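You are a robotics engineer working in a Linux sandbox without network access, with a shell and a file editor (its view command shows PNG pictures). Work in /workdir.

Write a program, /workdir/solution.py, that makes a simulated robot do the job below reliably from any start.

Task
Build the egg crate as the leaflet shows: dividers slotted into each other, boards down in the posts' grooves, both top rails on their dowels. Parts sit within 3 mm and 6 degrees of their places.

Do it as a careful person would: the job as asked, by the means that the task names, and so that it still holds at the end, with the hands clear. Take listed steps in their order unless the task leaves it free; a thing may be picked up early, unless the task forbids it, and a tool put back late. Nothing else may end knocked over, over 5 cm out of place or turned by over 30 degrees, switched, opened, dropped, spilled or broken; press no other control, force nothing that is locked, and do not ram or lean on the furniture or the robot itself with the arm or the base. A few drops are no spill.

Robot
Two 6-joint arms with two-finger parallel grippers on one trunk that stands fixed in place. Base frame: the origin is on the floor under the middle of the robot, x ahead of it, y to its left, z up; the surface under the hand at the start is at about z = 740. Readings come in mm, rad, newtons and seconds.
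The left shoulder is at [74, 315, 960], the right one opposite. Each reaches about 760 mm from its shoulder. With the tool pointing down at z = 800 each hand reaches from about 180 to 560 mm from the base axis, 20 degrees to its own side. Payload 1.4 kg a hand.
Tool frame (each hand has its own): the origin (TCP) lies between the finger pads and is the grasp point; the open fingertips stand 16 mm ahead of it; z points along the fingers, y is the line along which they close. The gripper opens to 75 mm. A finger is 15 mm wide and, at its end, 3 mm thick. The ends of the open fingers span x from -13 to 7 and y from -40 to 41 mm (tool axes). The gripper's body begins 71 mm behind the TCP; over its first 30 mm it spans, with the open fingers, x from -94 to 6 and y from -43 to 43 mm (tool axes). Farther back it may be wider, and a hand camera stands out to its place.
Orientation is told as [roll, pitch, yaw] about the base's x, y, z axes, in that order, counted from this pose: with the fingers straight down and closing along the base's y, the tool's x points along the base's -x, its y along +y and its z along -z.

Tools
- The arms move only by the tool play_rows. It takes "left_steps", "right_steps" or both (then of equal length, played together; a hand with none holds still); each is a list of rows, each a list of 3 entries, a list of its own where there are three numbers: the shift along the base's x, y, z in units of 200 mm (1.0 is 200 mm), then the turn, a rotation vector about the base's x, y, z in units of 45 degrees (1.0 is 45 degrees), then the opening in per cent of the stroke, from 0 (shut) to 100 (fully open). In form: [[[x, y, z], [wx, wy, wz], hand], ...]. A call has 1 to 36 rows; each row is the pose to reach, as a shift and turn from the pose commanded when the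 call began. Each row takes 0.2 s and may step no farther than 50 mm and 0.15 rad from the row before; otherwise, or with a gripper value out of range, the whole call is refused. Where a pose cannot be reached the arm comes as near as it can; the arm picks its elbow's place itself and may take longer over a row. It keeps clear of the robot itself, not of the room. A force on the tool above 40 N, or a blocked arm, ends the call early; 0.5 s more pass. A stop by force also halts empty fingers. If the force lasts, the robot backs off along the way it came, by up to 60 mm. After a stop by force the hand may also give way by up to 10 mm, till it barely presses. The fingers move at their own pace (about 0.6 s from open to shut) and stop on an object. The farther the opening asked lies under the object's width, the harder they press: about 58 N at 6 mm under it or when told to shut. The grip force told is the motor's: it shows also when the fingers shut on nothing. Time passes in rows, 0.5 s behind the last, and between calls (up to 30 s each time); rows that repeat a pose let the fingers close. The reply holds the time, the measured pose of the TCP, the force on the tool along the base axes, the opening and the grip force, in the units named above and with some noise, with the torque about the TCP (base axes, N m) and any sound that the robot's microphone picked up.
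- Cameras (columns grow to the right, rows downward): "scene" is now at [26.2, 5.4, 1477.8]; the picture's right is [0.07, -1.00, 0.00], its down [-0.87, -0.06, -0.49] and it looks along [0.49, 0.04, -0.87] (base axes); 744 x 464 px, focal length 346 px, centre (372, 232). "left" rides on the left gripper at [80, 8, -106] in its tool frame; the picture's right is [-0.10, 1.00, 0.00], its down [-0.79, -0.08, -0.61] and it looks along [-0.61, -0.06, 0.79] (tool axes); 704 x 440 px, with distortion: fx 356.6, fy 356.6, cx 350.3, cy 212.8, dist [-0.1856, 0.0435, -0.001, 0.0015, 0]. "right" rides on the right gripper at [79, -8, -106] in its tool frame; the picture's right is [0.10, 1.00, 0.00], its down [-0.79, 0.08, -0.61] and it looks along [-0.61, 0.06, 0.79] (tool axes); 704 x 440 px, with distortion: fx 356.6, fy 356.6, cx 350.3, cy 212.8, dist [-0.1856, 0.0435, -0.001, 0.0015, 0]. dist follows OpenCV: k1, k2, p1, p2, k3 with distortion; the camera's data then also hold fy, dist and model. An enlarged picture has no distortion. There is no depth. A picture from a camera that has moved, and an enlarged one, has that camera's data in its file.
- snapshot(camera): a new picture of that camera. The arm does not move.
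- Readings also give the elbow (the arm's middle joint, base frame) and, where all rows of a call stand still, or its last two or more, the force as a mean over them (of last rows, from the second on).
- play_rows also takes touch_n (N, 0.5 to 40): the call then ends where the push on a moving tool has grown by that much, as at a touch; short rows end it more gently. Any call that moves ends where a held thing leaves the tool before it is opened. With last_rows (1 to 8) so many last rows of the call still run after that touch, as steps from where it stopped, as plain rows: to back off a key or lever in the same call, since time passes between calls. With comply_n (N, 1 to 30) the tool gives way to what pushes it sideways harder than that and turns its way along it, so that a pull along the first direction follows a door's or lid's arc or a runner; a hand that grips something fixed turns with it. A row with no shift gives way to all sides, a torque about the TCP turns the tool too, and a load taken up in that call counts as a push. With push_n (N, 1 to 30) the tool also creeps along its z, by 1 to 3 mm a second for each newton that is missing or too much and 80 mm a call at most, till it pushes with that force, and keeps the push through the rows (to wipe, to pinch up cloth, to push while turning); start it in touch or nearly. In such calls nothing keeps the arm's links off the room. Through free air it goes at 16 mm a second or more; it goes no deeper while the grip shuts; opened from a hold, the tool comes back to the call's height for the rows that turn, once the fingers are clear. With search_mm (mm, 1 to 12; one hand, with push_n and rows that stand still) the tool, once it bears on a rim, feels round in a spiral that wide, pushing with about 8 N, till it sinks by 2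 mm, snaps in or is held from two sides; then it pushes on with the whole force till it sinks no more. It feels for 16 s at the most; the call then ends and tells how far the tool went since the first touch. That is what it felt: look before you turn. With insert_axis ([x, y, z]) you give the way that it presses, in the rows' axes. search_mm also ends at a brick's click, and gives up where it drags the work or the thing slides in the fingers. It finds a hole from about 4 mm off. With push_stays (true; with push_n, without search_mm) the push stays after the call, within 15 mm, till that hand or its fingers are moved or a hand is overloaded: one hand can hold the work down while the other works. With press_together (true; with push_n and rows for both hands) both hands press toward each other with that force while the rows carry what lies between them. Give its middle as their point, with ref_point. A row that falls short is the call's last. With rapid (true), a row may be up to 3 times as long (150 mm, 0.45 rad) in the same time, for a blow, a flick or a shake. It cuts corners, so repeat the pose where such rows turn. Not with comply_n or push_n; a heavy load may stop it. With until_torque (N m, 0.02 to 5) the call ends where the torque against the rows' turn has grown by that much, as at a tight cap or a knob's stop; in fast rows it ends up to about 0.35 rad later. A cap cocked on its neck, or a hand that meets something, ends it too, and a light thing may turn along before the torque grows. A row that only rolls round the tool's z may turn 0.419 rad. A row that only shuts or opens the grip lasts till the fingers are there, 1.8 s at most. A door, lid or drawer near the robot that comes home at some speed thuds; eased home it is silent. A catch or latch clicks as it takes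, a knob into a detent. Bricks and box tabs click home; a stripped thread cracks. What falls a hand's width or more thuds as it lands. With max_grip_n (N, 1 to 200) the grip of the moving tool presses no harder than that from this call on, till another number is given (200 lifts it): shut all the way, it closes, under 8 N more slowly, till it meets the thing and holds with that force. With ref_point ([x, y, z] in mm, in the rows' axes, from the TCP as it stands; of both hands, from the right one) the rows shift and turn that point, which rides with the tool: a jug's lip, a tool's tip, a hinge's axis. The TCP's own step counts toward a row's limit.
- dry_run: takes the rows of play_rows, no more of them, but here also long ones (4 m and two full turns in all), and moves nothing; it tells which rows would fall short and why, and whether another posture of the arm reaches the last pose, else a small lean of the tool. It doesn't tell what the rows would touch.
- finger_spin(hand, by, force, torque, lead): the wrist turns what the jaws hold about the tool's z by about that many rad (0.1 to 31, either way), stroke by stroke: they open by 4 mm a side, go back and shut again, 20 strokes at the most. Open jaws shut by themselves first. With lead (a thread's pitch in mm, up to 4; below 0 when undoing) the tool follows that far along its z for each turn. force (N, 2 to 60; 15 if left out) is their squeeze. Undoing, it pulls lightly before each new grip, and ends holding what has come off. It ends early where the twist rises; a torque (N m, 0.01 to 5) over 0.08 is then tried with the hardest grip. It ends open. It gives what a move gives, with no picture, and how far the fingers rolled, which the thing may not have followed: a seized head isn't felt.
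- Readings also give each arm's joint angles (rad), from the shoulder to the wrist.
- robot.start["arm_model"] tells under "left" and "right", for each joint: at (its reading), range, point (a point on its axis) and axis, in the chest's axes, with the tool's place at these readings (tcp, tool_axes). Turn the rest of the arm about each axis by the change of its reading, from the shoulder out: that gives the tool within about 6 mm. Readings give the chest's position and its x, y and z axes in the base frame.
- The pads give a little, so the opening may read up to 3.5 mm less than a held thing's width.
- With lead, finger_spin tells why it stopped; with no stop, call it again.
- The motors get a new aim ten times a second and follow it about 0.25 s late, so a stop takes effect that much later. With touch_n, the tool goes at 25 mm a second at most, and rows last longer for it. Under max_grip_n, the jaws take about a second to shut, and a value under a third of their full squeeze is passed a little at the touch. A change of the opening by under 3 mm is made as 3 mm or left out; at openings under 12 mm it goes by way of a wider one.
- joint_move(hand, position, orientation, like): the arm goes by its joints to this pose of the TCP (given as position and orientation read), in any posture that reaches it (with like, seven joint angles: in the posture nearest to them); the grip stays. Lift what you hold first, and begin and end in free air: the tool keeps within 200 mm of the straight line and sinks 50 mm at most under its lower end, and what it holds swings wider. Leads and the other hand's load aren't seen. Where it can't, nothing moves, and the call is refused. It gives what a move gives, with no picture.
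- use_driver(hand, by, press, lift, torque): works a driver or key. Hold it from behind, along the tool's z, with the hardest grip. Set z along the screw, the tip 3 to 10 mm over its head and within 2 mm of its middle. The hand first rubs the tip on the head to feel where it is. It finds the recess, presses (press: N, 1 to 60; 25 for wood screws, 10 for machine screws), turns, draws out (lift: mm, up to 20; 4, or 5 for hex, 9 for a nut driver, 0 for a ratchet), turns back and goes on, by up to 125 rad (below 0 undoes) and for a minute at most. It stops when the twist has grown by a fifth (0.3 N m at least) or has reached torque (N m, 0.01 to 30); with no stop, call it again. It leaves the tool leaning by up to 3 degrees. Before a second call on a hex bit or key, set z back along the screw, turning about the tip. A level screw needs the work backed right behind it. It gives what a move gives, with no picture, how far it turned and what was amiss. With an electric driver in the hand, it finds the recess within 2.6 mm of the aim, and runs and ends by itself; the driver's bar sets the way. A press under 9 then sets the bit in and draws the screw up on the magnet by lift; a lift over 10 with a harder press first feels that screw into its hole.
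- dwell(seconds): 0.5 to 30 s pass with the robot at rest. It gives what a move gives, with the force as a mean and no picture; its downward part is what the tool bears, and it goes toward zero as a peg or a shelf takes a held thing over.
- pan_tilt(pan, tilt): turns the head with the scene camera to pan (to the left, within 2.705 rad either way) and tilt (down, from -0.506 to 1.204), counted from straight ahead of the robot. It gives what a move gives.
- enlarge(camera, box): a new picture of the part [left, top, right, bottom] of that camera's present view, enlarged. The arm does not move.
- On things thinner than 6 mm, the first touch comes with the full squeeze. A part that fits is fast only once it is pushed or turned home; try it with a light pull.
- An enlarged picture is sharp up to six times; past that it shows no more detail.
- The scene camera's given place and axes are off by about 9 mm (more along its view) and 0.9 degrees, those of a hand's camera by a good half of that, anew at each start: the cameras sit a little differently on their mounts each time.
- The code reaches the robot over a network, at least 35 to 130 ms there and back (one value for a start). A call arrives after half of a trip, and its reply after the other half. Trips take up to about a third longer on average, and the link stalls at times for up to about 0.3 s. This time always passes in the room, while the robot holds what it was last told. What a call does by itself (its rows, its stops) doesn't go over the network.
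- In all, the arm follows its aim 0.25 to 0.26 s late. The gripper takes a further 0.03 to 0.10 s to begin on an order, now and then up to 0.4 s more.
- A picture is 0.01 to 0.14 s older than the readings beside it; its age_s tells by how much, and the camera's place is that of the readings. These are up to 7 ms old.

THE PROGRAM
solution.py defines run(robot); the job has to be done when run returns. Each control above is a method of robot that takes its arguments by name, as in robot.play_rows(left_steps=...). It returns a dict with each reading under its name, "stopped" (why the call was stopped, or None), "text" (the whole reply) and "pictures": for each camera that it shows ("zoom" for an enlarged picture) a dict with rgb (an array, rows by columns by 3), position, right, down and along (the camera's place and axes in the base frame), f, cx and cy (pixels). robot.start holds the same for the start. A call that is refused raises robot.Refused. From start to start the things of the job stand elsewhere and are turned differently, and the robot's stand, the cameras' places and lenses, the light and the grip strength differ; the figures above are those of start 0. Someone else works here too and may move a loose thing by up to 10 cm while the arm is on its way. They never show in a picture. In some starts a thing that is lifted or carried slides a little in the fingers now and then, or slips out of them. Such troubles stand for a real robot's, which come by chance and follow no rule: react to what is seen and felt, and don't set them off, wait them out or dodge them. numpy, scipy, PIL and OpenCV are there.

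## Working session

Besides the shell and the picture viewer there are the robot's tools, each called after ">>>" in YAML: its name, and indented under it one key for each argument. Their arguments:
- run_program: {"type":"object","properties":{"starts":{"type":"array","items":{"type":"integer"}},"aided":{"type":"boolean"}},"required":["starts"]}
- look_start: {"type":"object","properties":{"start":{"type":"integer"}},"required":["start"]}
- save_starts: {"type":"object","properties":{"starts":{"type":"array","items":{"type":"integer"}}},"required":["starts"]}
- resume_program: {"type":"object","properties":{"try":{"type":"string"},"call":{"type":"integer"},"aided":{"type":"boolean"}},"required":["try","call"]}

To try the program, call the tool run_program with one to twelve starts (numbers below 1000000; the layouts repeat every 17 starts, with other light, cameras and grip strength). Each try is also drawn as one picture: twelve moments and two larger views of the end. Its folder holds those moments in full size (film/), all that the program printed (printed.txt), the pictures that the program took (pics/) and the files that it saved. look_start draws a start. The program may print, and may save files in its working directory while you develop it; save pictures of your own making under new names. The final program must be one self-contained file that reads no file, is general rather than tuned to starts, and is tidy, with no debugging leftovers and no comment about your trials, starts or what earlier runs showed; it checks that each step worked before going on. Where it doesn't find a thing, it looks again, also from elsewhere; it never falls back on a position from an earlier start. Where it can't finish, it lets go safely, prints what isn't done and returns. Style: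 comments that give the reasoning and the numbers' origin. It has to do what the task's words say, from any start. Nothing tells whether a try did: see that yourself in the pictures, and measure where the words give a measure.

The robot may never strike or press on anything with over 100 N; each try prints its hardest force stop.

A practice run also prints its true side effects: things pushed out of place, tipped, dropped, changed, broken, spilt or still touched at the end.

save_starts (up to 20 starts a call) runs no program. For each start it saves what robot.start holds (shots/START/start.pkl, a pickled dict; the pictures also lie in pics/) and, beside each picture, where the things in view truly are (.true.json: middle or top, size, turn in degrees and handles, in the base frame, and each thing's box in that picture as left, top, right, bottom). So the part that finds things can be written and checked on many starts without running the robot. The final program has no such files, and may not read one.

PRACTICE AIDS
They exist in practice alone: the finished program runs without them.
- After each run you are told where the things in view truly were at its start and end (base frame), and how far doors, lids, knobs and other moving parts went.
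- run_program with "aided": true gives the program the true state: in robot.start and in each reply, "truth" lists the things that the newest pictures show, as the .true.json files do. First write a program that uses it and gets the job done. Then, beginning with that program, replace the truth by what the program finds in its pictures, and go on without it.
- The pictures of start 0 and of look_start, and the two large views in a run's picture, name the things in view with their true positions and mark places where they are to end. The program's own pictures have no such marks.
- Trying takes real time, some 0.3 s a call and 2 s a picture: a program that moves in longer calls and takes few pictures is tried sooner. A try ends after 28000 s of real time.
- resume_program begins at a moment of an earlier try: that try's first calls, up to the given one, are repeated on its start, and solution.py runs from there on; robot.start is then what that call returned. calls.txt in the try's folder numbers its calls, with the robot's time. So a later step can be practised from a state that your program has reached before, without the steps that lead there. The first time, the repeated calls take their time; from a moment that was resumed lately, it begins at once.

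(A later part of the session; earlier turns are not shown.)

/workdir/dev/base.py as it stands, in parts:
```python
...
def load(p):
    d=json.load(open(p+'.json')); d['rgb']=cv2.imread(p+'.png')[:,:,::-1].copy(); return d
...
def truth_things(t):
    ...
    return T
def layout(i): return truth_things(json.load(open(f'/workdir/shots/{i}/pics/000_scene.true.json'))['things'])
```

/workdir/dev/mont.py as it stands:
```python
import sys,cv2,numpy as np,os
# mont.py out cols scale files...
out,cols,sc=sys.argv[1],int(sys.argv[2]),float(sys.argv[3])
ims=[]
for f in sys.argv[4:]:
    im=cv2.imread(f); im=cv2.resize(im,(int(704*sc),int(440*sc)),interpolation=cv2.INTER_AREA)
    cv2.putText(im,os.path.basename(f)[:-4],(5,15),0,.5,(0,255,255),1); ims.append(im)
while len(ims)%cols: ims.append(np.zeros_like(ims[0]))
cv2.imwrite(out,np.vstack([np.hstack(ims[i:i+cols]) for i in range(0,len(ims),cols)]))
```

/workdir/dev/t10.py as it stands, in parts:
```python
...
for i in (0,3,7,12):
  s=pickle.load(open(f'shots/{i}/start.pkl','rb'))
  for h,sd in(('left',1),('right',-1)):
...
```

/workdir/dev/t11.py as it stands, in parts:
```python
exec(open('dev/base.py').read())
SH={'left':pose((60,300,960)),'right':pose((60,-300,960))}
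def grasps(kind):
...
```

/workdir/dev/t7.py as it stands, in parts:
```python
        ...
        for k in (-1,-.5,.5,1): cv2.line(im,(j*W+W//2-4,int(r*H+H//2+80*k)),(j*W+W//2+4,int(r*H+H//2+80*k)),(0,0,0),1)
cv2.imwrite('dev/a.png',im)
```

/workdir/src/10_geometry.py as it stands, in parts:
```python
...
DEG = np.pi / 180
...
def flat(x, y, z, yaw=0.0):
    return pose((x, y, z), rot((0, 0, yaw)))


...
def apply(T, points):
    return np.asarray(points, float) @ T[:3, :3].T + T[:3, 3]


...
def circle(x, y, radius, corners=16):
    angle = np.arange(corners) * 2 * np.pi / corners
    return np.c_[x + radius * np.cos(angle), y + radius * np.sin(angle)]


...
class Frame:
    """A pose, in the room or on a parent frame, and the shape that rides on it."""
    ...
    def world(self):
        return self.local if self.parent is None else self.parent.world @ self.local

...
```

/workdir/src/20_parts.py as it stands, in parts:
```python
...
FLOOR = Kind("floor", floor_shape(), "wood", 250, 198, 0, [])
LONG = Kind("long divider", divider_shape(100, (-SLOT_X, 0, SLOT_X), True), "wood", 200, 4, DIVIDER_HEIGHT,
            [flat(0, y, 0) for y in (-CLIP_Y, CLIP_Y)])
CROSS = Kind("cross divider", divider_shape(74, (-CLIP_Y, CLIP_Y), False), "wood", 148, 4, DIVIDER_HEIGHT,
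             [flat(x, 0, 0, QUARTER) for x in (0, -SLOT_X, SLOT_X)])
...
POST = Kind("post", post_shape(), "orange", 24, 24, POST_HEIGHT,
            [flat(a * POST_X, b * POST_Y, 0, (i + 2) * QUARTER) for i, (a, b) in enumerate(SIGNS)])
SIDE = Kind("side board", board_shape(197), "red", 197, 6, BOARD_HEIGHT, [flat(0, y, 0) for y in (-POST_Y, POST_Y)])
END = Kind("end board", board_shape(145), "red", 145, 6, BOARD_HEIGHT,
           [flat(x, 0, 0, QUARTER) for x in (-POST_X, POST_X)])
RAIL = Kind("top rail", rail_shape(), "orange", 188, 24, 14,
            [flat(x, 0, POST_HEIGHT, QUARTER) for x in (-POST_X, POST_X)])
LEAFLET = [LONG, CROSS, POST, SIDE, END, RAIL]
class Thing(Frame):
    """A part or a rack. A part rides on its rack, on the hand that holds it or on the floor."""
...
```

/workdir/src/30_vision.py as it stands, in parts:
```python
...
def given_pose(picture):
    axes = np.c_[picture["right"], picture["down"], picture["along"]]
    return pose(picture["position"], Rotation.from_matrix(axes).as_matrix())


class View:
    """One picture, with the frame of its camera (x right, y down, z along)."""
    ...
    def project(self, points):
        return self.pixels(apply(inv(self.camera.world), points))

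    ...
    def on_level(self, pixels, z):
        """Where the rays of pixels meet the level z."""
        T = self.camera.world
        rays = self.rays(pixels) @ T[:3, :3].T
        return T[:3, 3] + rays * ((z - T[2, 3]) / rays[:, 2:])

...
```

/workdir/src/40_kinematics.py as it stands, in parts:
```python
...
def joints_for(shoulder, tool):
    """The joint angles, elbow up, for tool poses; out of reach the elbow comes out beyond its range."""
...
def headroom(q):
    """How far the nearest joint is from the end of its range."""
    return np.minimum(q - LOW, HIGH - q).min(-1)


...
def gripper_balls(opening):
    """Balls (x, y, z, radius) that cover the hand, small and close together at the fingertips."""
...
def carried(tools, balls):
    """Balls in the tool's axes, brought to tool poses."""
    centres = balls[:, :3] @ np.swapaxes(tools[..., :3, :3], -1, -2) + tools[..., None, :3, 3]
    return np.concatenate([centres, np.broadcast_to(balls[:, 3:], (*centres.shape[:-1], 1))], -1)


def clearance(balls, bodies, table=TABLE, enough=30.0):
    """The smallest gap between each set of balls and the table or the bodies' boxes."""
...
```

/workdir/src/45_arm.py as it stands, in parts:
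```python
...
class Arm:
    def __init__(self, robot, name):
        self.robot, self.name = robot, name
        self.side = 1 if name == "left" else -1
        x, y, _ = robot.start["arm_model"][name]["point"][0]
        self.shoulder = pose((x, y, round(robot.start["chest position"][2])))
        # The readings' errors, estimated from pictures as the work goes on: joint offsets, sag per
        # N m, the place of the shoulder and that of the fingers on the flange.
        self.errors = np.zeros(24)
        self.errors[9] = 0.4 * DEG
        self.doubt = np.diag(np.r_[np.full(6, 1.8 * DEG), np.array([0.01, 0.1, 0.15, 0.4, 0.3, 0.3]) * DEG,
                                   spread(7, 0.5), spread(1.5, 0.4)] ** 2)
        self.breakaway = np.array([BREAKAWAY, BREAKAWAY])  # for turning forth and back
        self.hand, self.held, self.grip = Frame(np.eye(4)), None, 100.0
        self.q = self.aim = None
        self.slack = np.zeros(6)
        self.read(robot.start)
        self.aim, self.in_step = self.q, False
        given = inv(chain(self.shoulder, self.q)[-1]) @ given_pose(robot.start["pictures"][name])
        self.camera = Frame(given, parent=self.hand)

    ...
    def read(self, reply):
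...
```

>>> run_program:
  starts: [3,6,9,10,12,13]
  aided: true

```text
start 3: the program ran to its end; ended at 43 s after 26 calls; force stops 0; side effects: none; picture: runs/015_start3/film.png
truly, at the start (base frame, mm): egg crate floor middle [529.0, 49.0, 754.0], turned -85.0 degrees; corner post middle [620.0, 319.0, 790.0], turned -169.0 degrees; corner post middle [632.0, 262.0, 790.0], turned 101.0 degrees; long divider middle [352.0, 315.0, 773.0], turned -67.0 degrees; long side board middle [422.0, 344.0, 782.0], turned -67.0 degrees; end board middle [544.0, -258.0, 782.0], turned -72.0 degrees; top rail middle [303.0, -23.0, 747.0], turned 79.0 degrees; long divider middle [387.0, 329.0, 773.0], turned -67.0 degrees; long side board middle [457.0, 359.0, 782.0], turned -67.0 degrees; end board middle [580.0, -247.0, 782.0], turned -72.0 degrees; top rail middle [329.0, -240.0, 747.0], turned -89.0 degrees; cross divider middle [435.0, -293.0, 773.0], turned -72.0 degrees; cross divider middle [471.0, -281.0, 773.0], turned -72.0 degrees; cross divider middle [507.0, -270.0, 773.0], turned -72.0 degrees; short slotted stand middle [405.0, 337.0, 751.0], turned -67.0 degrees; long slotted stand middle [507.0, -270.0, 751.0], turned -72.0 degrees
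truly, at the end (base frame, mm): egg crate floor middle [529.0, 49.0, 754.0], turned -85.0 degrees; corner post middle [597.0, 432.0, 790.0], turned -169.0 degrees; corner post middle [609.0, 376.0, 790.0], turned 101.0 degrees; corner post middle [620.0, 319.0, 790.0], turned -169.0 degrees; corner post middle [632.0, 262.0, 790.0], turned 101.0 degrees; long divider middle [352.0, 315.0, 773.0], turned -67.0 degrees; long side board middle [422.0, 344.0, 782.0], turned -67.0 degrees; end board middle [544.0, -258.0, 782.0], turned -72.0 degrees; top rail middle [303.0, -23.0, 747.0], turned 79.0 degrees; long divider middle [387.0, 329.0, 773.0], turned -67.0 degrees; long side board middle [457.0, 359.0, 782.0], turned -67.0 degrees; end board middle [580.0, -247.0, 782.0], turned -72.0 degrees; top rail middle [329.0, -240.0, 747.0], turned -89.0 degrees; cross divider middle [435.0, -293.0, 773.0], turned -72.0 degrees; cross divider middle [471.0, -281.0, 773.0], turned -72.0 degrees; cross divider middle [507.0, -270.0, 773.0], turned -72.0 degrees
sync True [ 0.03  0.04 -0.05  0.01 -0.    0.03]
park [-0.16  0.1   0.48 -0.08  0.42 -0.46]
sync True [-0.01 -0.02  0.02 -0.   -0.   -0.01]
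park [ 0.1   0.16  0.31 -0.08  0.1  -0.4 ]
9.0 []
go [-0.22  0.15  0.08 -0.05 -0.57 -0.62]
 glide [-0.02  0.19 -0.26  0.39 -0.19 -0.51] [ 0.23 -1.27  0.03  0.31  0.22 -0.49]
 settle 0.8602618258157928 [1]
go [-0.04  0.07  0.22  0.19  0.05  0.52]
 glide [-0.03  0.37 -0.19  0.45 -0.18  0.38] [ 1.56 -0.52  1.17  0.24  0.61  0.39]
 settle 0.8147129434767446 [3]
go [ 0.08 -0.02  0.47 -0.55  0.11  0.6 ]
 glide [ 0.2   0.18 -0.14  0.31  0.09  0.35] [ 0.56  1.79  0.31 -0.13  0.34  0.15]
 settle 0.6111196606272558 [1]
go [ 0.08 -0.45  0.86 -0.56 -0.    0.28]
 glide [ 0.03 -0.2   0.45  0.11  0.01  0.18] [ 2.23  0.87  0.22 -0.09  0.35  0.15]
 settle 0.4898896000700385 [1]
go [-0.12  0.1   0.43 -0.    0.09 -0.58]
 glide [ 0.    0.15  0.17  0.22 -0.01 -0.1 ] [ 2.07 -0.64  1.36  0.16  0.51 -0.13]
 settle 0.6054423128118932 [1]
[[0.7  1.6  1.15 1.25 1.17 1.08]
 [0.7  1.87 1.15 1.29 1.13 1.09]]

start 6: the program ran to its end; ended at 44 s after 26 calls; force stops 0; side effects: none; picture: runs/015_start6/film.png
truly, at the start (base frame, mm): egg crate floor middle [525.0, 60.0, 754.0], turned -86.0 degrees; corner post middle [554.0, 358.0, 790.0], turned 74.0 degrees; corner post middle [538.0, 302.0, 790.0], turned 164.0 degrees; corner post middle [521.0, 246.0, 790.0], turned 74.0 degrees; long divider middle [309.0, 401.0, 773.0], turned -108.0 degrees; long side board middle [381.0, 378.0, 782.0], turned -108.0 degrees; end board middle [639.0, -190.0, 782.0], turned -73.0 degrees; top rail middle [323.0, 104.0, 747.0], turned 80.0 degrees; long divider middle [345.0, 389.0, 773.0], turned -108.0 degrees; long side board middle [417.0, 366.0, 782.0], turned -108.0 degrees; end board middle [675.0, -179.0, 782.0], turned -73.0 degrees; top rail middle [404.0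, -181.0, 747.0], turned -111.0 degrees; cross divider middle [530.0, -224.0, 773.0], turned -73.0 degrees; cross divider middle [566.0, -213.0, 773.0], turned -73.0 degrees; cross divider middle [602.0, -201.0, 773.0], turned -73.0 degrees; short slotted stand middle [363.0, 383.0, 751.0], turned -108.0 degrees
truly, at the end (base frame, mm): egg crate floor middle [525.0, 60.0, 754.0], turned -86.0 degrees; corner post middle [570.0, 413.0, 790.0], turned 164.0 degrees; corner post middle [554.0, 358.0, 790.0], turned 74.0 degrees; corner post middle [538.0, 302.0, 790.0], turned 164.0 degrees; corner post middle [521.0, 246.0, 790.0], turned 74.0 degrees; long divider middle [309.0, 401.0, 773.0], turned -108.0 degrees; long side board middle [381.0, 378.0, 782.0], turned -108.0 degrees; end board middle [639.0, -190.0, 782.0], turned -73.0 degrees; top rail middle [323.0, 104.0, 747.0], turned 80.0 degrees; long divider middle [345.0, 389.0, 773.0], turned -108.0 degrees; long side board middle [417.0, 366.0, 782.0], turned -108.0 degrees; end board middle [675.0, -179.0, 782.0], turned -73.0 degrees; top rail middle [404.0, -181.0, 747.0], turned -111.0 degrees; cross divider middle [530.0, -224.0, 773.0], turned -73.0 degrees; cross divider middle [566.0, -213.0, 773.0], turned -73.0 degrees; cross divider middle [602.0, -201.0, 773.0], turned -73.0 degrees
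sync True [ 0.08 -0.01  0.01  0.    0.   -0.04]
park [ 0.19  0.44  0.76 -0.3   0.14 -0.12]
sync True [ 0.02 -0.01  0.01 -0.    0.    0.02]
park [ 0.13  0.38  0.16  0.14  0.14 -0.48]
9.3 []
go [-0.12  0.48 -0.69  0.43 -0.18 -0.29]
 glide [ 0.03 -0.11 -0.29  0.2  -0.18 -0.29] [-0.66 -0.27 -1.8   0.09 -0.25 -0.32]
 settle 0.6930204894836342 [1]
go [ 0.22  0.1   0.14  0.13 -0.02  0.72]
 glide [-0.1   0.36  0.02 -0.01  0.16  0.12] [ 0.99 -0.1   2.08 -0.09  0.38  0.2 ]
 settle 0.4963636811418155 [2]
go [ 0.03  0.22 -0.2  -0.03 -0.1   0.45]
 glide [ 0.1   0.2   0.32 -0.07 -0.14  0.06] [ 1.42  0.4   2.3   0.09  0.46 -0.05]
 settle 0.6529679479347692 [1]
go [ 0.21 -0.28  1.22 -0.92 -0.16  0.44]
 glide [ 0.07  0.17  0.06  0.03 -0.16  0.33] [0.62 0.41 1.33 0.09 0.29 0.26]
 settle 0.7051825799606112 [2]
go [-0.12  0.52 -0.24  0.24  0.14 -0.65]
 glide [-0.11  0.38  0.16 -0.28  0.15 -0.17] [ 0.34 -0.39  3.07 -0.06  0.28 -0.08]
 settle 0.9629677765357201 [1]
[[0.7  1.55 1.15 1.25 1.23 1.07]
 [0.7  2.17 1.15 1.44 1.25 0.91]]

start 9: the program ran to its end; ended at 42 s after 24 calls; force stops 0; side effects: none; picture: runs/015_start9/film.png
truly, at the start (base frame, mm): egg crate floor middle [536.0, 161.0, 754.0], turned -176.0 degrees; corner post middle [525.0, 501.0, 790.0], turned -169.0 degrees; corner post middle [548.0, 388.0, 790.0], turned -169.0 degrees; corner post middle [559.0, 331.0, 790.0], turned 101.0 degrees; long divider middle [271.0, 418.0, 773.0], turned -111.0 degrees; long side board middle [342.0, 392.0, 782.0], turned -111.0 degrees; end board middle [431.0, -206.0, 782.0], turned -74.0 degrees; top rail middle [336.0, 115.0, 747.0], turned -85.0 degrees; long divider middle [306.0, 405.0, 773.0], turned -111.0 degrees; long side board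 middle [377.0, 379.0, 782.0], turned -111.0 degrees; end board middle [468.0, -195.0, 782.0], turned -74.0 degrees; top rail middle [458.0, -44.0, 747.0], turned -15.0 degrees; cross divider middle [321.0, -237.0, 773.0], turned -74.0 degrees; cross divider middle [358.0, -227.0, 773.0], turned -74.0 degrees; cross divider middle [394.0, -216.0, 773.0], turned -74.0 degrees; short slotted stand middle [324.0, 398.0, 751.0], turned -111.0 degrees
truly, at the end (base frame, mm): egg crate floor middle [536.0, 161.0, 754.0], turned -176.0 degrees; corner post middle [525.0, 501.0, 790.0], turned -169.0 degrees; corner post middle [537.0, 445.0, 790.0], turned 101.0 degrees; corner post middle [548.0, 388.0, 790.0], turned -169.0 degrees; corner post middle [559.0, 331.0, 790.0], turned 101.0 degrees; long divider middle [271.0, 418.0, 773.0], turned -111.0 degrees; long side board middle [342.0, 392.0, 782.0], turned -111.0 degrees; end board middle [431.0, -206.0, 782.0], turned -74.0 degrees; top rail middle [336.0, 115.0, 747.0], turned -85.0 degrees; long divider middle [306.0, 405.0, 773.0], turned -111.0 degrees; long side board middle [377.0, 379.0, 782.0], turned -111.0 degrees; end board middle [468.0, -195.0, 782.0], turned -74.0 degrees; top rail middle [458.0, -44.0, 747.0], turned -15.0 degrees; cross divider middle [321.0, -237.0, 773.0], turned -74.0 degrees; cross divider middle [358.0, -227.0, 773.0], turned -74.0 degrees; cross divider middle [394.0, -216.0, 773.0], turned -74.0 degrees
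sync True [ 0.06 -0.09  0.06 -0.09  0.01 -0.05]
park [0.02 0.33 0.19 0.04 0.13 0.12]
sync True [ 0.03 -0.01  0.01 -0.   -0.   -0.03]
park [ 0.13  0.47  0.26 -0.13 -0.59 -0.03]
9.5 []
go [-0.04 -0.14  0.92 -0.42 -0.5  -0.32]
 glide [ 0.03  0.27 -0.5   0.54 -0.26 -0.  ] [-0.15 -0.56 -0.47  0.36  0.16 -0.03]
 settle 0.9251028696290102 [0]
go [-0.03  0.27 -0.34  0.44  0.05  0.47]
 glide [-0.14  0.09  0.11  0.18  0.11  0.11] [ 1.63 -0.6   0.73 -0.04  0.39  0.23]
 settle 0.9675824717383346 [2]
go [ 0.03  0.09  0.64 -0.45 -0.01  0.27]
 glide [ 0.06  0.29 -0.34  0.29 -0.    0.07] [-0.3   0.39  0.2  -0.02  0.23  0.  ]
 settle 0.642553045562219 [0]
go [ 0.05  0.38 -0.25 -0.   -0.23  0.16]
 glide [ 0.    0.31 -0.05  0.18 -0.18  0.15] [ 0.99 -0.21  1.71  0.09  0.46  0.15]
 settle 0.985924976815132 [2]
go [-0.1   0.21  0.22 -0.09  0.08 -0.44]
 glide [-0.11  0.35 -0.42  0.38 -0.01 -0.17] [-0.36 -0.84  0.45  0.12  0.28 -0.08]
 settle 0.8168576773077992 [1]
[[0.7  1.6  1.15 1.25 1.2  1.  ]
 [0.7  2.12 1.15 1.3  1.25 1.01]]

start 10: the program ran to its end; ended at 42 s after 24 calls; force stops 0; side effects: none; picture: runs/015_start10/film.png
truly, at the start (base frame, mm): egg crate floor middle [534.0, 45.0, 754.0], turned 96.0 degrees; corner post middle [618.0, 423.0, 790.0], turned -162.0 degrees; corner post middle [654.0, 313.0, 790.0], turned -162.0 degrees; corner post middle [673.0, 258.0, 790.0], turned 108.0 degrees; long divider middle [325.0, 361.0, 773.0], turned -97.0 degrees; long side board middle [401.0, 351.0, 782.0], turned -97.0 degrees; end board middle [561.0, -245.0, 782.0], turned -93.0 degrees; top rail middle [295.0, -166.0, 747.0], turned -97.0 degrees; long divider middle [363.0, 356.0, 773.0], turned -97.0 degrees; long side board middle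 [439.0, 347.0, 782.0], turned -97.0 degrees; end board middle [599.0, -247.0, 782.0], turned -93.0 degrees; top rail middle [369.0, -175.0, 747.0], turned -88.0 degrees; cross divider middle [447.0, -240.0, 773.0], turned -93.0 degrees; cross divider middle [485.0, -242.0, 773.0], turned -93.0 degrees; cross divider middle [523.0, -243.0, 773.0], turned -93.0 degrees; short slotted stand middle [382.0, 354.0, 751.0], turned -97.0 degrees
truly, at the end (base frame, mm): egg crate floor middle [534.0, 45.0, 754.0], turned 96.0 degrees; corner post middle [618.0, 423.0, 790.0], turned -162.0 degrees; corner post middle [636.0, 368.0, 790.0], turned 108.0 degrees; corner post middle [654.0, 313.0, 790.0], turned -162.0 degrees; corner post middle [673.0, 258.0, 790.0], turned 108.0 degrees; long divider middle [325.0, 361.0, 773.0], turned -97.0 degrees; long side board middle [401.0, 351.0, 782.0], turned -97.0 degrees; end board middle [561.0, -245.0, 782.0], turned -93.0 degrees; top rail middle [295.0, -166.0, 747.0], turned -97.0 degrees; long divider middle [363.0, 356.0, 773.0], turned -97.0 degrees; long side board middle [439.0, 347.0, 782.0], turned -97.0 degrees; end board middle [599.0, -247.0, 782.0], turned -93.0 degrees; top rail middle [369.0, -175.0, 747.0], turned -88.0 degrees; cross divider middle [447.0, -240.0, 773.0], turned -93.0 degrees; cross divider middle [485.0, -242.0, 773.0], turned -93.0 degrees; cross divider middle [523.0, -243.0, 773.0], turned -93.0 degrees
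sync True [ 0.04  0.01  0.01 -0.02 -0.    0.04]
park [-0.04 -0.37  0.62 -0.46  0.68 -0.34]
sync True [ 0.01 -0.03  0.03 -0.    0.    0.01]
park [ 0.15  0.25  0.11  0.14 -0.02 -0.57]
9.2 []
go [-0.19  0.05  0.13  0.15 -0.88 -0.59]
 glide [ 0.08  0.01 -0.19  0.2  -0.46 -0.01] [-0.39 -0.73 -0.67  0.42 -0.18 -0.09]
 settle 0.4745519049570154 [1]
go [-0.08  0.05  0.24 -0.15  0.05  0.37]
 glide [ 0.02 -0.03  0.08 -0.19  0.16  0.14] [-0.3   0.76  0.17 -0.18 -0.12  0.12]
 settle 0.7225438099167529 [1]
go [ 0.07  0.02  0.21 -0.08 -0.1   0.47]
 glide [ 0.22  0.1   0.16 -0.23 -0.21  0.  ] [-0.14  0.69  1.3   0.21  0.06 -0.22]
 settle 0.9267730792732702 [1]
go [ 0.09  0.13  0.16 -0.07 -0.21  0.29]
 glide [ 0.08  0.06 -0.07 -0.26 -0.15  0.23] [-1.31  0.    0.37  0.2  -0.22  0.15]
 settle 0.4604454766901267 [1]
go [-0.05  0.71 -0.26  0.03  0.06 -0.52]
 glide [ 0.12 -0.01  0.08 -0.17 -0.05  0.04] [-0.08  0.74  0.31  0.   -0.11 -0.08]
 settle 0.5710298734206276 [1]
[[0.7  1.6  1.15 1.25 1.17 0.83]
 [0.7  1.73 1.15 1.25 1.19 1.03]]

start 12: the program ran to its end; ended at 41 s after 23 calls; force stops 0; side effects: none; picture: runs/015_start12/film.png
truly, at the start (base frame, mm): egg crate floor middle [512.0, 48.0, 754.0], turned 159.0 degrees; corner post middle [642.0, 342.0, 790.0], turned -151.0 degrees; corner post middle [670.0, 291.0, 790.0], turned 119.0 degrees; long divider middle [343.0, 296.0, 773.0], turned -57.0 degrees; long side board middle [406.0, 338.0, 782.0], turned -57.0 degrees; end board middle [561.0, -184.0, 782.0], turned -78.0 degrees; top rail middle [289.0, -168.0, 747.0], turned -99.0 degrees; long divider middle [374.0, 317.0, 773.0], turned -57.0 degrees; long side board middle [438.0, 359.0, 782.0], turned -57.0 degrees; end board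 middle [598.0, -176.0, 782.0], turned -78.0 degrees; top rail middle [373.0, -227.0, 747.0], turned -99.0 degrees; cross divider middle [450.0, -209.0, 773.0], turned -78.0 degrees; cross divider middle [487.0, -201.0, 773.0], turned -78.0 degrees; cross divider middle [524.0, -193.0, 773.0], turned -78.0 degrees; short slotted stand middle [390.0, 328.0, 751.0], turned -57.0 degrees; post block middle [629.0, 367.0, 748.0], turned -61.0 degrees
truly, at the end (base frame, mm): egg crate floor middle [512.0, 48.0, 754.0], turned 159.0 degrees; corner post middle [587.0, 444.0, 790.0], turned -151.0 degrees; corner post middle [615.0, 393.0, 790.0], turned 119.0 degrees; corner post middle [642.0, 342.0, 790.0], turned -151.0 degrees; corner post middle [670.0, 291.0, 790.0], turned 119.0 degrees; long divider middle [343.0, 296.0, 773.0], turned -57.0 degrees; long side board middle [406.0, 338.0, 782.0], turned -57.0 degrees; end board middle [561.0, -184.0, 782.0], turned -78.0 degrees; top rail middle [289.0, -168.0, 747.0], turned -99.0 degrees; long divider middle [374.0, 317.0, 773.0], turned -57.0 degrees; long side board middle [438.0, 359.0, 782.0], turned -57.0 degrees; end board middle [598.0, -176.0, 782.0], turned -78.0 degrees; top rail middle [373.0, -227.0, 747.0], turned -99.0 degrees; cross divider middle [450.0, -209.0, 773.0], turned -78.0 degrees; cross divider middle [487.0, -201.0, 773.0], turned -78.0 degrees; cross divider middle [524.0, -193.0, 773.0], turned -78.0 degrees
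sync True [ 0.04  0.02 -0.02  0.   -0.    0.04]
park [ 0.1   0.19 -0.11 -0.12  0.8   0.19]
sync True [0. 0. 0. 0. 0. 0.]
park [ 0.15  0.11  0.35 -0.07 -0.13 -0.23]
9.1 []
go [ 0.03 -0.11  0.45  0.11 -0.45 -0.25]
 glide [ 0.12 -0.03  0.19 -0.29 -0.15 -0.2 ] [-0.12  0.3   0.73  0.08 -0.18 -0.32]
 settle 0.9105351244180415 [0]
go [-0.05  0.24 -0.15  0.13 -0.13  0.45]
 glide [-0.22  0.16 -0.06  0.01 -0.04  0.13] [-0.07 -1.43  0.73  0.11  0.1   0.34]
 settle 0.6326897451846576 [1]
go [-0.05 -0.17  0.51 -0.14  0.17  0.27]
 glide [-0.03  0.23 -0.05 -0.1   0.17 -0.09] [-0.49  0.23  1.21 -0.18  0.06 -0.06]
 settle 0.819742815498709 [0]
go [ 0.06 -0.06  0.22  0.14  0.02 -0.02]
 glide [ 0.15 -0.38  0.5  -0.35 -0.02 -0.09] [ 0.17  1.03 -0.44  0.05 -0.22 -0.25]
 settle 0.6127247582598525 [1]
go [-0.12  0.6  -0.31  0.02 -0.06 -0.54]
 glide [-0.12  0.14 -0.07  0.06 -0.06 -0.3 ] [-0.17 -1.16  0.63  0.12  0.11 -0.19]
 settle 0.7660913009366748 [2]
[[0.7  1.6  1.15 1.25 1.06 0.76]
 [0.7  1.6  1.15 1.25 1.1  0.84]]

start 13: the program ran to its end; ended at 42 s after 25 calls; force stops 0; side effects: none; picture: runs/015_start13/film.png
truly, at the start (base frame, mm): egg crate floor middle [467.0, 25.0, 754.0], turned 94.0 degrees; corner post middle [622.0, 363.0, 790.0], turned 80.0 degrees; corner post middle [612.0, 306.0, 790.0], turned 170.0 degrees; corner post middle [602.0, 249.0, 790.0], turned 80.0 degrees; long divider middle [313.0, 351.0, 773.0], turned -109.0 degrees; long side board middle [385.0, 327.0, 782.0], turned -109.0 degrees; end board middle [538.0, -217.0, 782.0], turned -83.0 degrees; top rail middle [373.0, -225.0, 747.0], turned -89.0 degrees; long divider middle [349.0, 339.0, 773.0], turned -109.0 degrees; long side board middle [421.0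, 315.0, 782.0], turned -109.0 degrees; end board middle [576.0, -212.0, 782.0], turned -83.0 degrees; top rail middle [701.0, -180.0, 747.0], turned 72.0 degrees; cross divider middle [425.0, -231.0, 773.0], turned -83.0 degrees; cross divider middle [463.0, -226.0, 773.0], turned -83.0 degrees; cross divider middle [501.0, -221.0, 773.0], turned -83.0 degrees; short slotted stand middle [367.0, 333.0, 751.0], turned -109.0 degrees
truly, at the end (base frame, mm): egg crate floor middle [467.0, 25.0, 754.0], turned 94.0 degrees; corner post middle [632.0, 421.0, 790.0], turned 170.0 degrees; corner post middle [622.0, 363.0, 790.0], turned 80.0 degrees; corner post middle [612.0, 306.0, 790.0], turned 170.0 degrees; corner post middle [602.0, 249.0, 790.0], turned 80.0 degrees; long divider middle [313.0, 351.0, 773.0], turned -109.0 degrees; long side board middle [385.0, 327.0, 782.0], turned -109.0 degrees; end board middle [538.0, -217.0, 782.0], turned -83.0 degrees; top rail middle [373.0, -225.0, 747.0], turned -89.0 degrees; long divider middle [349.0, 339.0, 773.0], turned -109.0 degrees; long side board middle [421.0, 315.0, 782.0], turned -109.0 degrees; end board middle [576.0, -212.0, 782.0], turned -83.0 degrees; top rail middle [701.0, -180.0, 747.0], turned 72.0 degrees; cross divider middle [425.0, -231.0, 773.0], turned -83.0 degrees; cross divider middle [463.0, -226.0, 773.0], turned -83.0 degrees; cross divider middle [501.0, -221.0, 773.0], turned -83.0 degrees
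sync True [ 0.04  0.03 -0.04  0.   -0.    0.04]
park [-0.42  0.53 -0.11  0.24  0.25 -0.44]
sync True [-0.01 -0.02  0.02 -0.   -0.   -0.01]
park [ 0.15  0.    0.85  0.04 -0.27 -0.35]
9.6 []
go [ 0.02  0.41 -0.51  0.45 -0.06 -0.09]
 glide [-0.03 -0.02  0.3  -0.24 -0.08 -0.09] [ 0.21 -0.59  1.18  0.09  0.01 -0.07]
 settle 0.9896745817389767 [0]
go [-0.14  0.11 -0.18  0.46  0.1   0.33]
 glide [-0.07  0.34 -0.71  0.63  0.1   0.22] [-1.05  0.06 -0.76 -0.06  0.27  0.28]
 settle 0.9458883684519985 [2]
go [ 0.05 -0.38  1.11 -0.58 -0.16  0.2 ]
 glide [ 0.15  0.04  0.05 -0.14  0.03 -0.07] [-0.42  0.9   0.5  -0.02 -0.05 -0.23]
 settle 0.7784782489925609 [1]
go [ 0.05 -0.28  0.4   0.01 -0.07  0.16]
 glide [ 0.21  0.08 -0.45  0.38 -0.25  0.13] [-0.63  0.75 -1.38  0.23  0.06 -0.08]
 settle 0.7622363645236401 [1]
go [-0.04  0.75 -0.43 -0.05  0.11 -0.38]
 glide [-0.21  0.06  0.09 -0.02  0.11 -0.27] [ 0.22 -1.36  0.76 -0.03  0.16 -0.08]
 settle 0.6365667237944688 [2]
[[0.7  1.63 1.15 1.44 1.31 0.87]
 [0.7  1.86 1.15 1.25 1.19 0.88]]
```

```bash
cd /workdir && cat > dev/t12.py <<'E'
exec(open('dev/base.py').read())
L={}
for i in range(17):
    t=json.load(open(f'shots/{i}/pics/000_scene.true.json'))['things']
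    if i in(3,6,9,10,12,13): t=pickle.load(open(f'runs/015_start{i}/log.pkl','rb'))[1]['truth']
    if isinstance(t,dict): t=t['things']
    L[i]=t
pickle.dump(L,open('dev/layouts.pkl','wb'))
ims=[]
for i in range(17):
    s=pickle.load(open(f'shots/{i}/start.pkl','rb')); p=s['pictures']['scene']; v=View(p,Frame(given_pose(p)))
    X,Y=np.meshgrid(np.arange(900,100,-3.),np.arange(700,-620,-3.),indexing='ij')
    im=v.read(v.rgb,v.project(np.stack([X,Y,X*0+740],-1)))[:,:,::-1].copy()//2
    T=truth_things(L[i]); assert len(T)==19
    for b in T:
        lo,hi=b.shape.boxes[:,0].min(0),b.shape.boxes[:,1].max(0)
        c=apply(b.world,[(lo[0],lo[1],0),(hi[0],lo[1],0),(hi[0],hi[1],0),(lo[0],hi[1],0)])
        cv2.polylines(im,[np.c_[(700-c[:,1])/3,(900-c[:,0])/3].round().astype(np.int32)],True,(255,255,255))
    for y in(300,-300): cv2.circle(im,(int((700-y)/3),int(840/3)),173,(0,255,255))
    cv2.putText(im,str(i),(5,25),0,.9,(0,0,255),2); ims.append(im)
ims+=[ims[0]*0]*3
cv2.imwrite('dev/a.png',np.vstack([np.hstack(ims[k:k+4]) for k in range(0,20,4)]))
E
python3 dev/t12.py; sed -i "s|^def layout(i):.*|def layout(i): return truth_things(pickle.load(open('/workdir/dev/layouts.pkl','rb'))[i%17])|" dev/base.py; ls runs/015_start9/pics; python3 dev/mont.py dev/b.png 3 0.8 $(for i in 3 6 9 10 12 13; do ls runs/015_start$i/pics/*scene.png | tail -1; done)
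```

```text
000_left.json
000_left.png
000_right.json
000_right.png
000_scene.json
000_scene.png
006_scene.json
006_scene.png
008_scene.json
008_scene.png
009_zoom.json
009_zoom.png
010_zoom.json
010_zoom.png
```

View /workdir/dev/a.png

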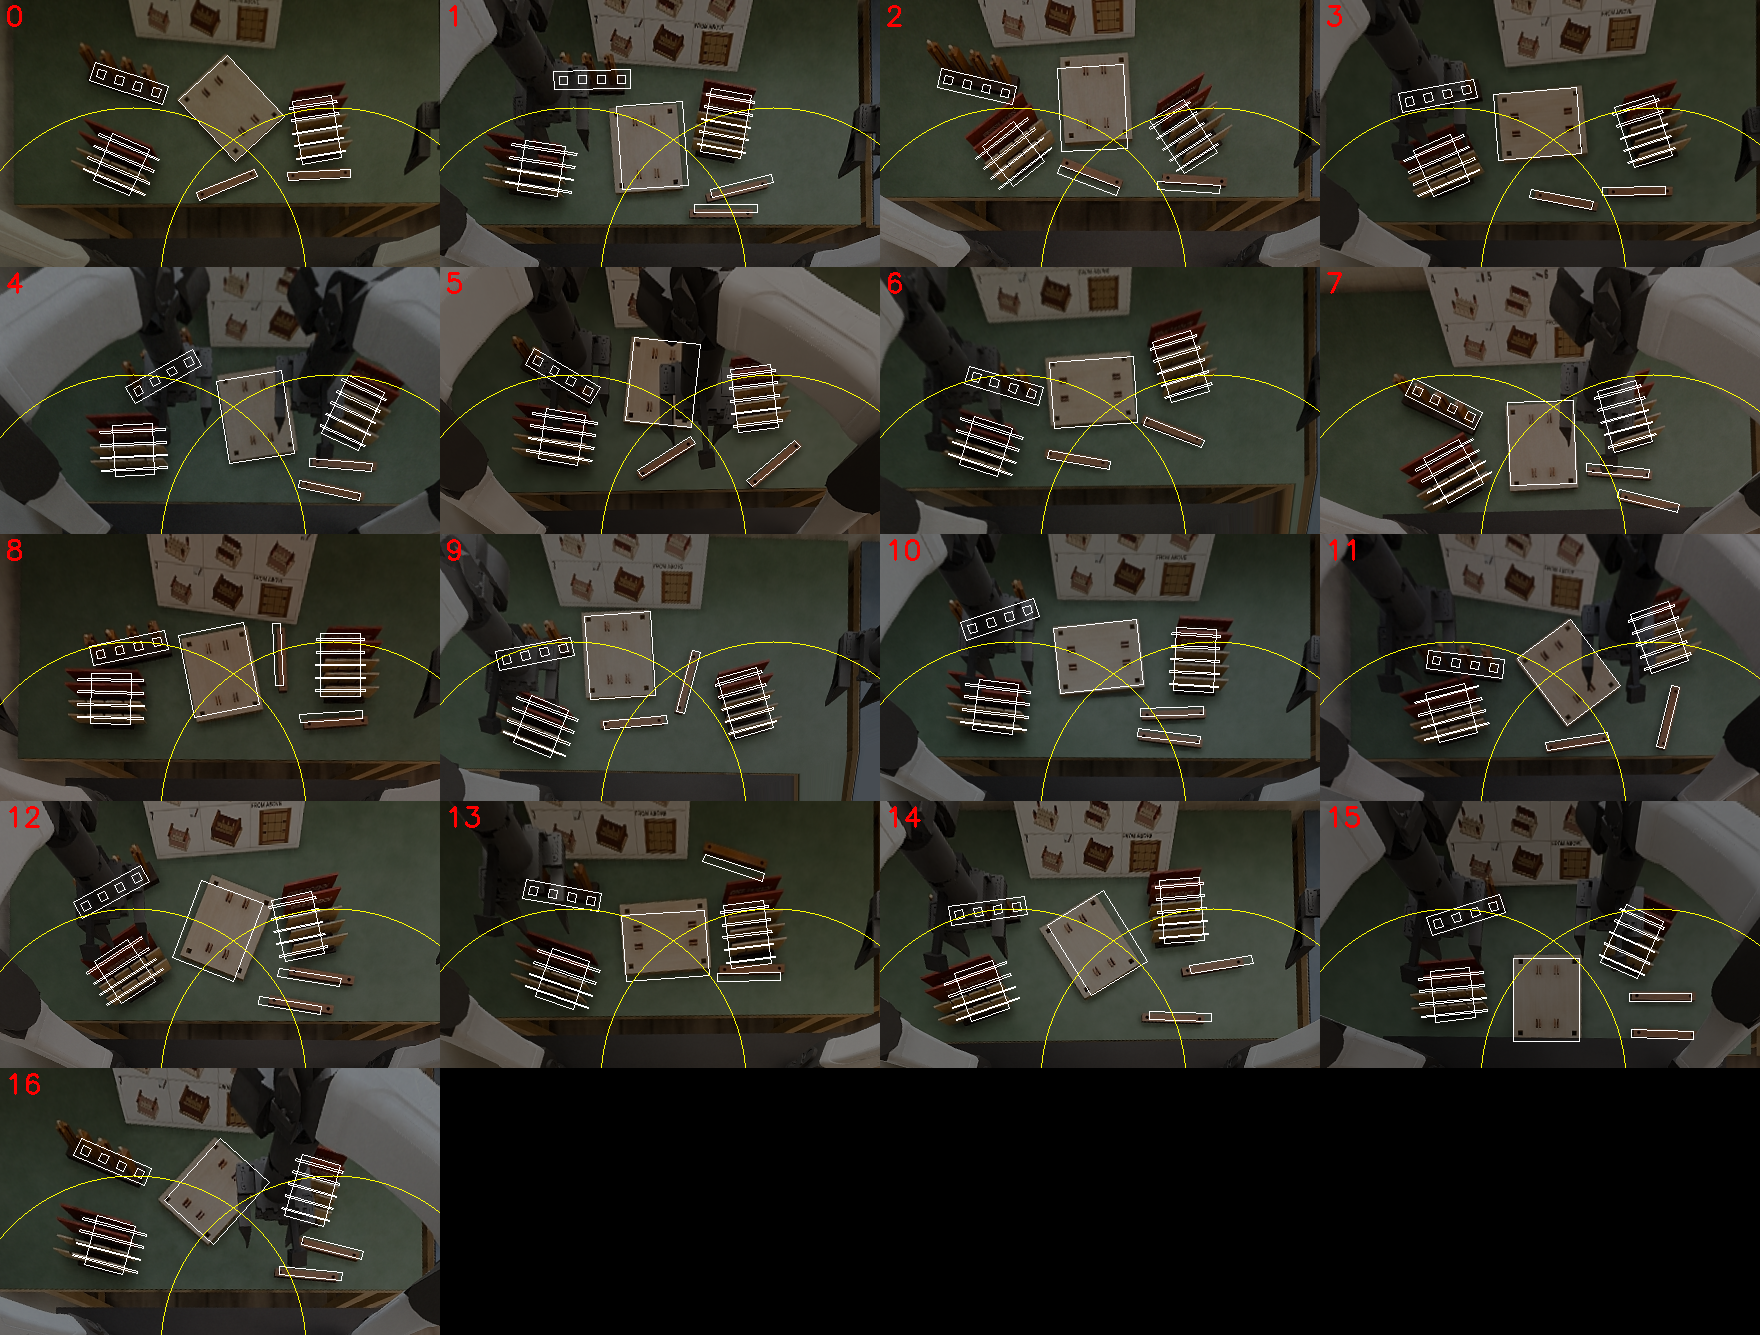

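View /workdir/dev/b.png

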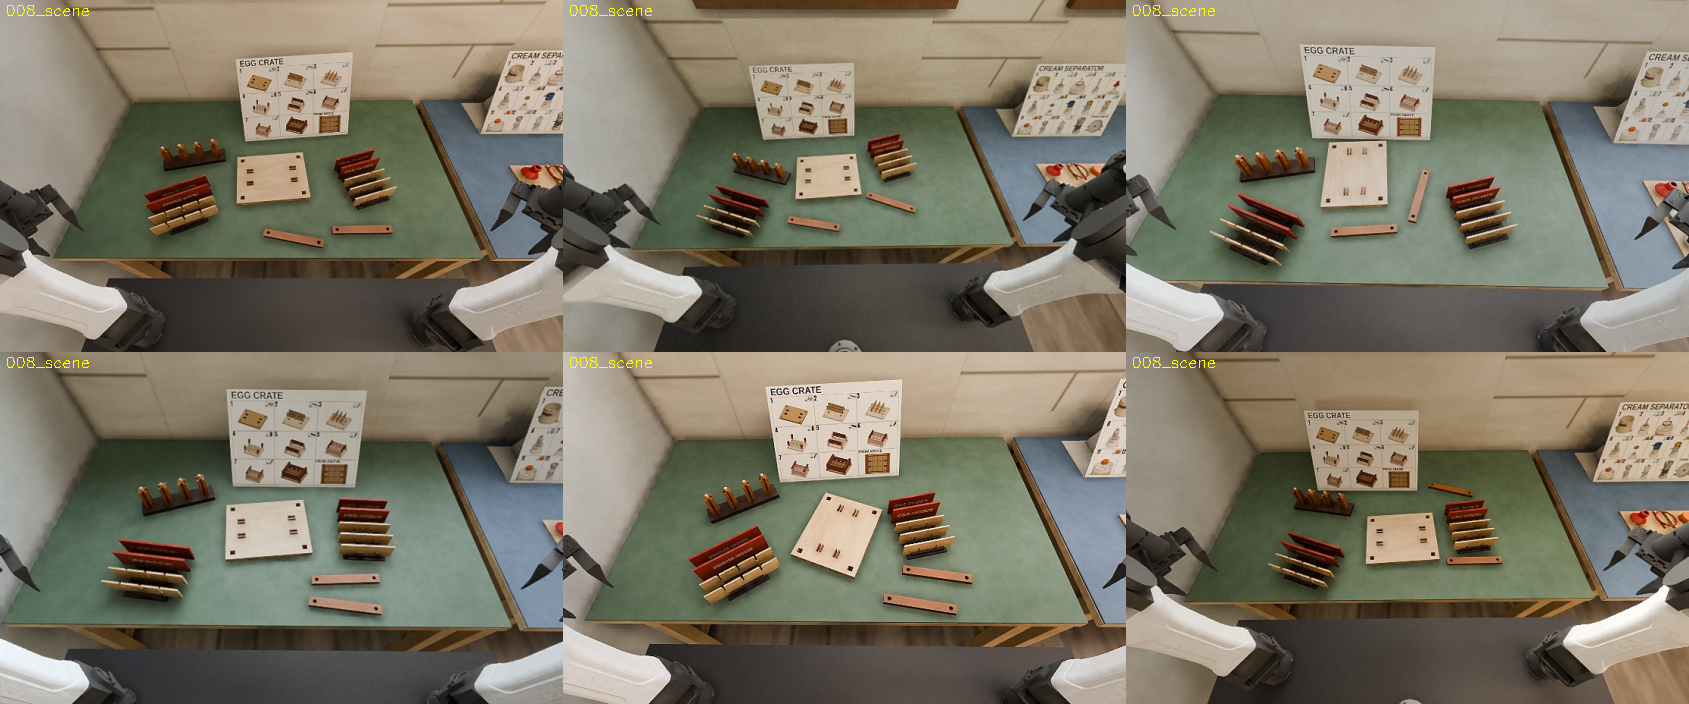

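```bash
cd /workdir && cat > dev/t13.py <<'E'
exec(open('dev/t11.py').read().split("if __name__")[0])
p=load(sorted(glob.glob('runs/015_start3/pics/*scene.png'))[-1][:-4]); v=View(p,Frame(given_pose(p)))
print('plate',v.on_level([(106/.8*744/704,279/.8*744/704),(490/.8*744/704,280/.8*744/704)],865),p['position'])
LIFT={LONG:10,CROSS:50,POST:14,SIDE:70,END:70,RAIL:13}
floor=Thing(FLOOR,flat(0,0,758)); built=[floor]; OK={}
for kind in LEAFLET:
    g=grasps(kind); G=np.array([x[0] for x in g])
    here=[Thing(kind,pl,floor) for pl in kind.places]
    for k,pl in enumerate(here):
        others=built+[o for o in here if o is not pl]
        c=np.minimum(*[clearance(carried(pl.world@G,gripper_balls(kind.thickness+w)),others) for w in(0,12)])
        ok=c>2.5; OK[kind,k]=ok
        print(kind.name,k,ok.sum(),len(ok),sorted(set((round(x[1]/DEG),x[2]) for x,o in zip(g,ok) if o and x[2] in(-20,0,20,30,40,50))) if kind is POST else sorted(set((x[2],int(x[3]),x[4]) for x,o in zip(g,ok) if o and x[1]==0 and x[2] in(0,30) and abs(x[3])<30)))
    built+=here
for yaw in range(-90,90,15):
    print('yaw',yaw)
    for x in range(500,300,-40):
        row=''
        for y in range(120,-121,-40):
            F=flat(x,y,758,yaw*DEG); s=''
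            for kind in LEAFLET:
                G=np.array([x[0] for x in grasps(kind)]) if (kind,'G') not in OK else OK[kind,'G']; OK[kind,'G']=G
                h='left' if kind in(LONG,POST,SIDE) else 'right'; good=True
                for k,pl in enumerate(kind.places):
                    W=F@pl@G[OK[kind,k]]; U=W.copy(); U[:,2,3]+=LIFT[kind]+20
                    good&=(np.minimum(headroom(joints_for(SH[h],W)),headroom(joints_for(SH[h],U)))>5*DEG).any()
                s+='.' if good else kind.name[0]
            row+=' '+s
        print(x,row)
E
python3 dev/t13.py
```

```text
plate [[ 150.44  416.02  865.  ]
 [ 148.03 -494.66  865.  ]] [32.0, -0.0, 1483.6]
long divider 0 736 748 [(0, -26, 16), (0, -26, 22), (0, -13, 16), (0, -13, 22), (0, 0, 16), (0, 0, 22), (0, 13, 16), (0, 13, 22), (0, 26, 16), (0, 26, 22), (30, -26, 16), (30, -26, 22), (30, -13, 16), (30, -13, 22), (30, 0, 16), (30, 0, 22), (30, 13, 16), (30, 13, 22), (30, 26, 16), (30, 26, 22)]
long divider 1 736 748 [(0, -26, 16), (0, -26, 22), (0, -13, 16), (0, -13, 22), (0, 0, 16), (0, 0, 22), (0, 13, 16), (0, 13, 22), (0, 26, 16), (0, 26, 22), (30, -26, 16), (30, -26, 22), (30, -13, 16), (30, -13, 22), (30, 0, 16), (30, 0, 22), (30, 13, 16), (30, 13, 22), (30, 26, 16), (30, 26, 22)]
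cross divider 0 186 612 [(0, -13, 16), (0, -13, 22), (0, 0, 16), (30, 0, 16), (30, 0, 22)]
cross divider 1 186 612 [(0, -13, 16), (0, -13, 22), (0, 0, 16), (30, 0, 16), (30, 0, 22)]
cross divider 2 186 612 [(0, -13, 16), (0, -13, 22), (0, 0, 16), (30, 0, 16), (30, 0, 22)]
post 0 60 68 [(0, -20), (0, 0), (0, 20), (0, 30), (0, 40), (0, 50), (90, -20), (90, 0), (90, 20), (90, 30), (90, 40), (90, 50), (180, -20), (180, 0), (180, 20), (180, 30), (180, 40), (270, -20), (270, 0), (270, 20), (270, 30)]
post 1 60 68 [(0, -20), (0, 0), (0, 20), (0, 30), (0, 40), (0, 50), (90, -20), (90, 0), (90, 20), (90, 30), (90, 40), (90, 50), (180, -20), (180, 0), (180, 20), (180, 30), (270, -20), (270, 0), (270, 20), (270, 30), (270, 40)]
post 2 60 68 [(0, -20), (0, 0), (0, 20), (0, 30), (0, 40), (0, 50), (90, -20), (90, 0), (90, 20), (90, 30), (90, 40), (90, 50), (180, -20), (180, 0), (180, 20), (180, 30), (180, 40), (270, -20), (270, 0), (270, 20), (270, 30)]
post 3 60 68 [(0, -20), (0, 0), (0, 20), (0, 30), (0, 40), (0, 50), (90, -20), (90, 0), (90, 20), (90, 30), (90, 40), (90, 50), (180, -20), (180, 0), (180, 20), (180, 30), (270, -20), (270, 0), (270, 20), (270, 30), (270, 40)]
side board 0 436 748 [(0, -26, 16), (0, -26, 22), (0, -13, 16), (0, 13, 16), (0, 13, 22), (0, 26, 16), (0, 26, 22), (30, -26, 16), (30, -26, 22), (30, -13, 16), (30, -13, 22), (30, 13, 16), (30, 13, 22), (30, 26, 16), (30, 26, 22)]
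side board 1 436 748 [(0, -26, 16), (0, -26, 22), (0, -13, 16), (0, 13, 16), (0, 13, 22), (0, 26, 16), (0, 26, 22), (30, -26, 16), (30, -26, 22), (30, -13, 16), (30, -13, 22), (30, 13, 16), (30, 13, 22), (30, 26, 16), (30, 26, 22)]
end board 0 342 612 [(0, -13, 16), (0, -13, 22), (0, 0, 16), (0, 0, 22), (0, 13, 16), (30, -13, 16), (30, -13, 22), (30, 0, 16), (30, 0, 22), (30, 13, 16), (30, 13, 22)]
end board 1 342 612 [(0, -13, 16), (0, -13, 22), (0, 0, 16), (0, 0, 22), (0, 13, 16), (30, -13, 16), (30, -13, 22), (30, 0, 16), (30, 0, 22), (30, 13, 16), (30, 13, 22)]
top rail 0 358 374 [(0, -26, 10), (0, -13, 10), (0, 0, 10), (0, 13, 10), (0, 26, 10), (30, -26, 10), (30, -13, 10), (30, 0, 10), (30, 13, 10), (30, 26, 10)]
top rail 1 358 374 [(0, -26, 10), (0, -13, 10), (0, 0, 10), (0, 13, 10), (0, 26, 10), (30, -26, 10), (30, -13, 10), (30, 0, 10), (30, 13, 10), (30, 26, 10)]
yaw -90
500  ...set ..p.e. ..p... ..p... ..ps.. ..ps.. ..ps..
460  ....et ...... ..p... ..p... ..p... ..p... ..p...
420  ....e. ...... ...... ...... ..p... ..p... ..p...
380  ....e. ...... ...... ...... ...... ...... ..p...
340  ....e. ...... ...... ...... ...... ...... ......
yaw -75
500  ...... ..p... ..p... ..p... ..p... ..p... ..p...
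460  ...... ...... ...... ...... ..p... ..p... ..p...
420  ...... ...... ...... ...... ...... ..p... ..p...
380  ...... ...... ...... ...... ...... ...... ..p...
340  ...... ...... ...... ...... ...... ...... ......
yaw -60
500  ...... ...... ...... ..p... ..p... ..p... ..p...
460  ...... ...... ...... ...... ...... ..p... ..p...
420  ...... ...... ...... ...... ...... ...... ..p...
380  ...... ...... ...... ...... ...... ...... ......
340  ...... ...... ...... ...... ...... ...... ......
yaw -45
500  ...... ...... ...... ...... ..p... ..p... ..p...
460  ...... ...... ...... ...... ...... ...... ..p...
420  ...... ...... ...... ...... ...... ...... ..p...
380  ...... ...... ...... ...... ...... ...... ......
340  ...... ...... ...... ...... ...... ...... ......
yaw -30
500  ...... ...... ...... ...... ..p... ..p... ..p...
460  ...... ...... ...... ...... ...... ..p... ..p...
420  ...... ...... ...... ...... ...... ...... ..p...
380  ...... ...... ...... ...... ...... ...... ..p...
340  ...... ...... ...... ...... ...... ...... ......
yaw -15
500  ...... ...... ...... ..p... ..p... ..p... ..p...
460  ...... ...... ...... ...... ..p... ..p... ..p...
420  ...... ...... ...... ...... ...... ..p... ..p...
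380  ...... ...... ...... ...... ...... ...... ..p...
340  ...... ...... ...... ...... ...... ...... ..p...
yaw 0
500  ....et ....et ....et ..p.et ..p.et ..p.et ..pset
460  ....e. ....e. ...... ...... ..p... ..p... ..p...
420  ...... ...... ...... ...... ..p... ..p... ..p...
380  ...... ...... ...... ...... ...... ..p... ..p...
340  ...... ...... ...... ...... ...... ...... ..p...
yaw 15
500  .c..et .c..et .cp.et .cp.et .cpset .cpset lcpset
460  .c..et .c..et ....et ..p.et ..p.et ..pset ..pset
420  ....et ....et ....et ....et ..p.e. ..pse. ..ps..
380  ....e. ...... ...... ...... ...... ..ps.. ..ps..
340  ...... ...... ...... ...... ...... ...s.. ..ps..
yaw 30
500  .c..et .cp.et .cpset .cpset lcpset lcpset lcpset
460  .c..et .c..et .c..et .cpset .cpset lcpset l.pset
420  .c..et .c..et .c..et ...set ...set l.pset l.pse.
380  .c..et .c..et ....et ....et ...se. ...s.. l.ps..
340  ....et ....et ....e. ...... ...s.. ...s.. l..s..
yaw 45
500  .c.set .c.set .cpset lcpset lcpset l.pset l.pset
460  .c..et .c.set .c.set .c.set lcpset l.pset l.ps..
420  .c..et .c..et .c.set .c.set l..set l..set l.ps..
380  .c..et .c..et .c..et ...set ...set ...s.. l.ps..
340  .c..et .c..et ....et ...set ...s.. ...s.. ...s..
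yaw 60
500  .c.set .c.set lc.set lcpset l.pset l.ps.. l.ps..
460  .c.set .c.set .c.set ...set l.pse. l.ps.. l.ps..
420  .c..et .c.set .c.set ...set ...s.. ..ps.. l.ps..
380  .c..et .c..et ....et ...set ...s.. ..ps.. ..ps..
340  .c..et .c..et ....et ....e. ...... ...... ..ps..
yaw 75
500  .c.set .c.set ..pset ..ps.. l.ps.. l.ps.. l.ps..
460  .c.set ...set ...set ..ps.. ..ps.. ..ps.. ..ps..
420  .c..et ....et ....e. ...... ..p... ..ps.. ..ps..
380  .c..et ....et ...... ...... ...... ..p... ..p...
340  .c..et ....et ...... ...... ...... ...... ..p...
```

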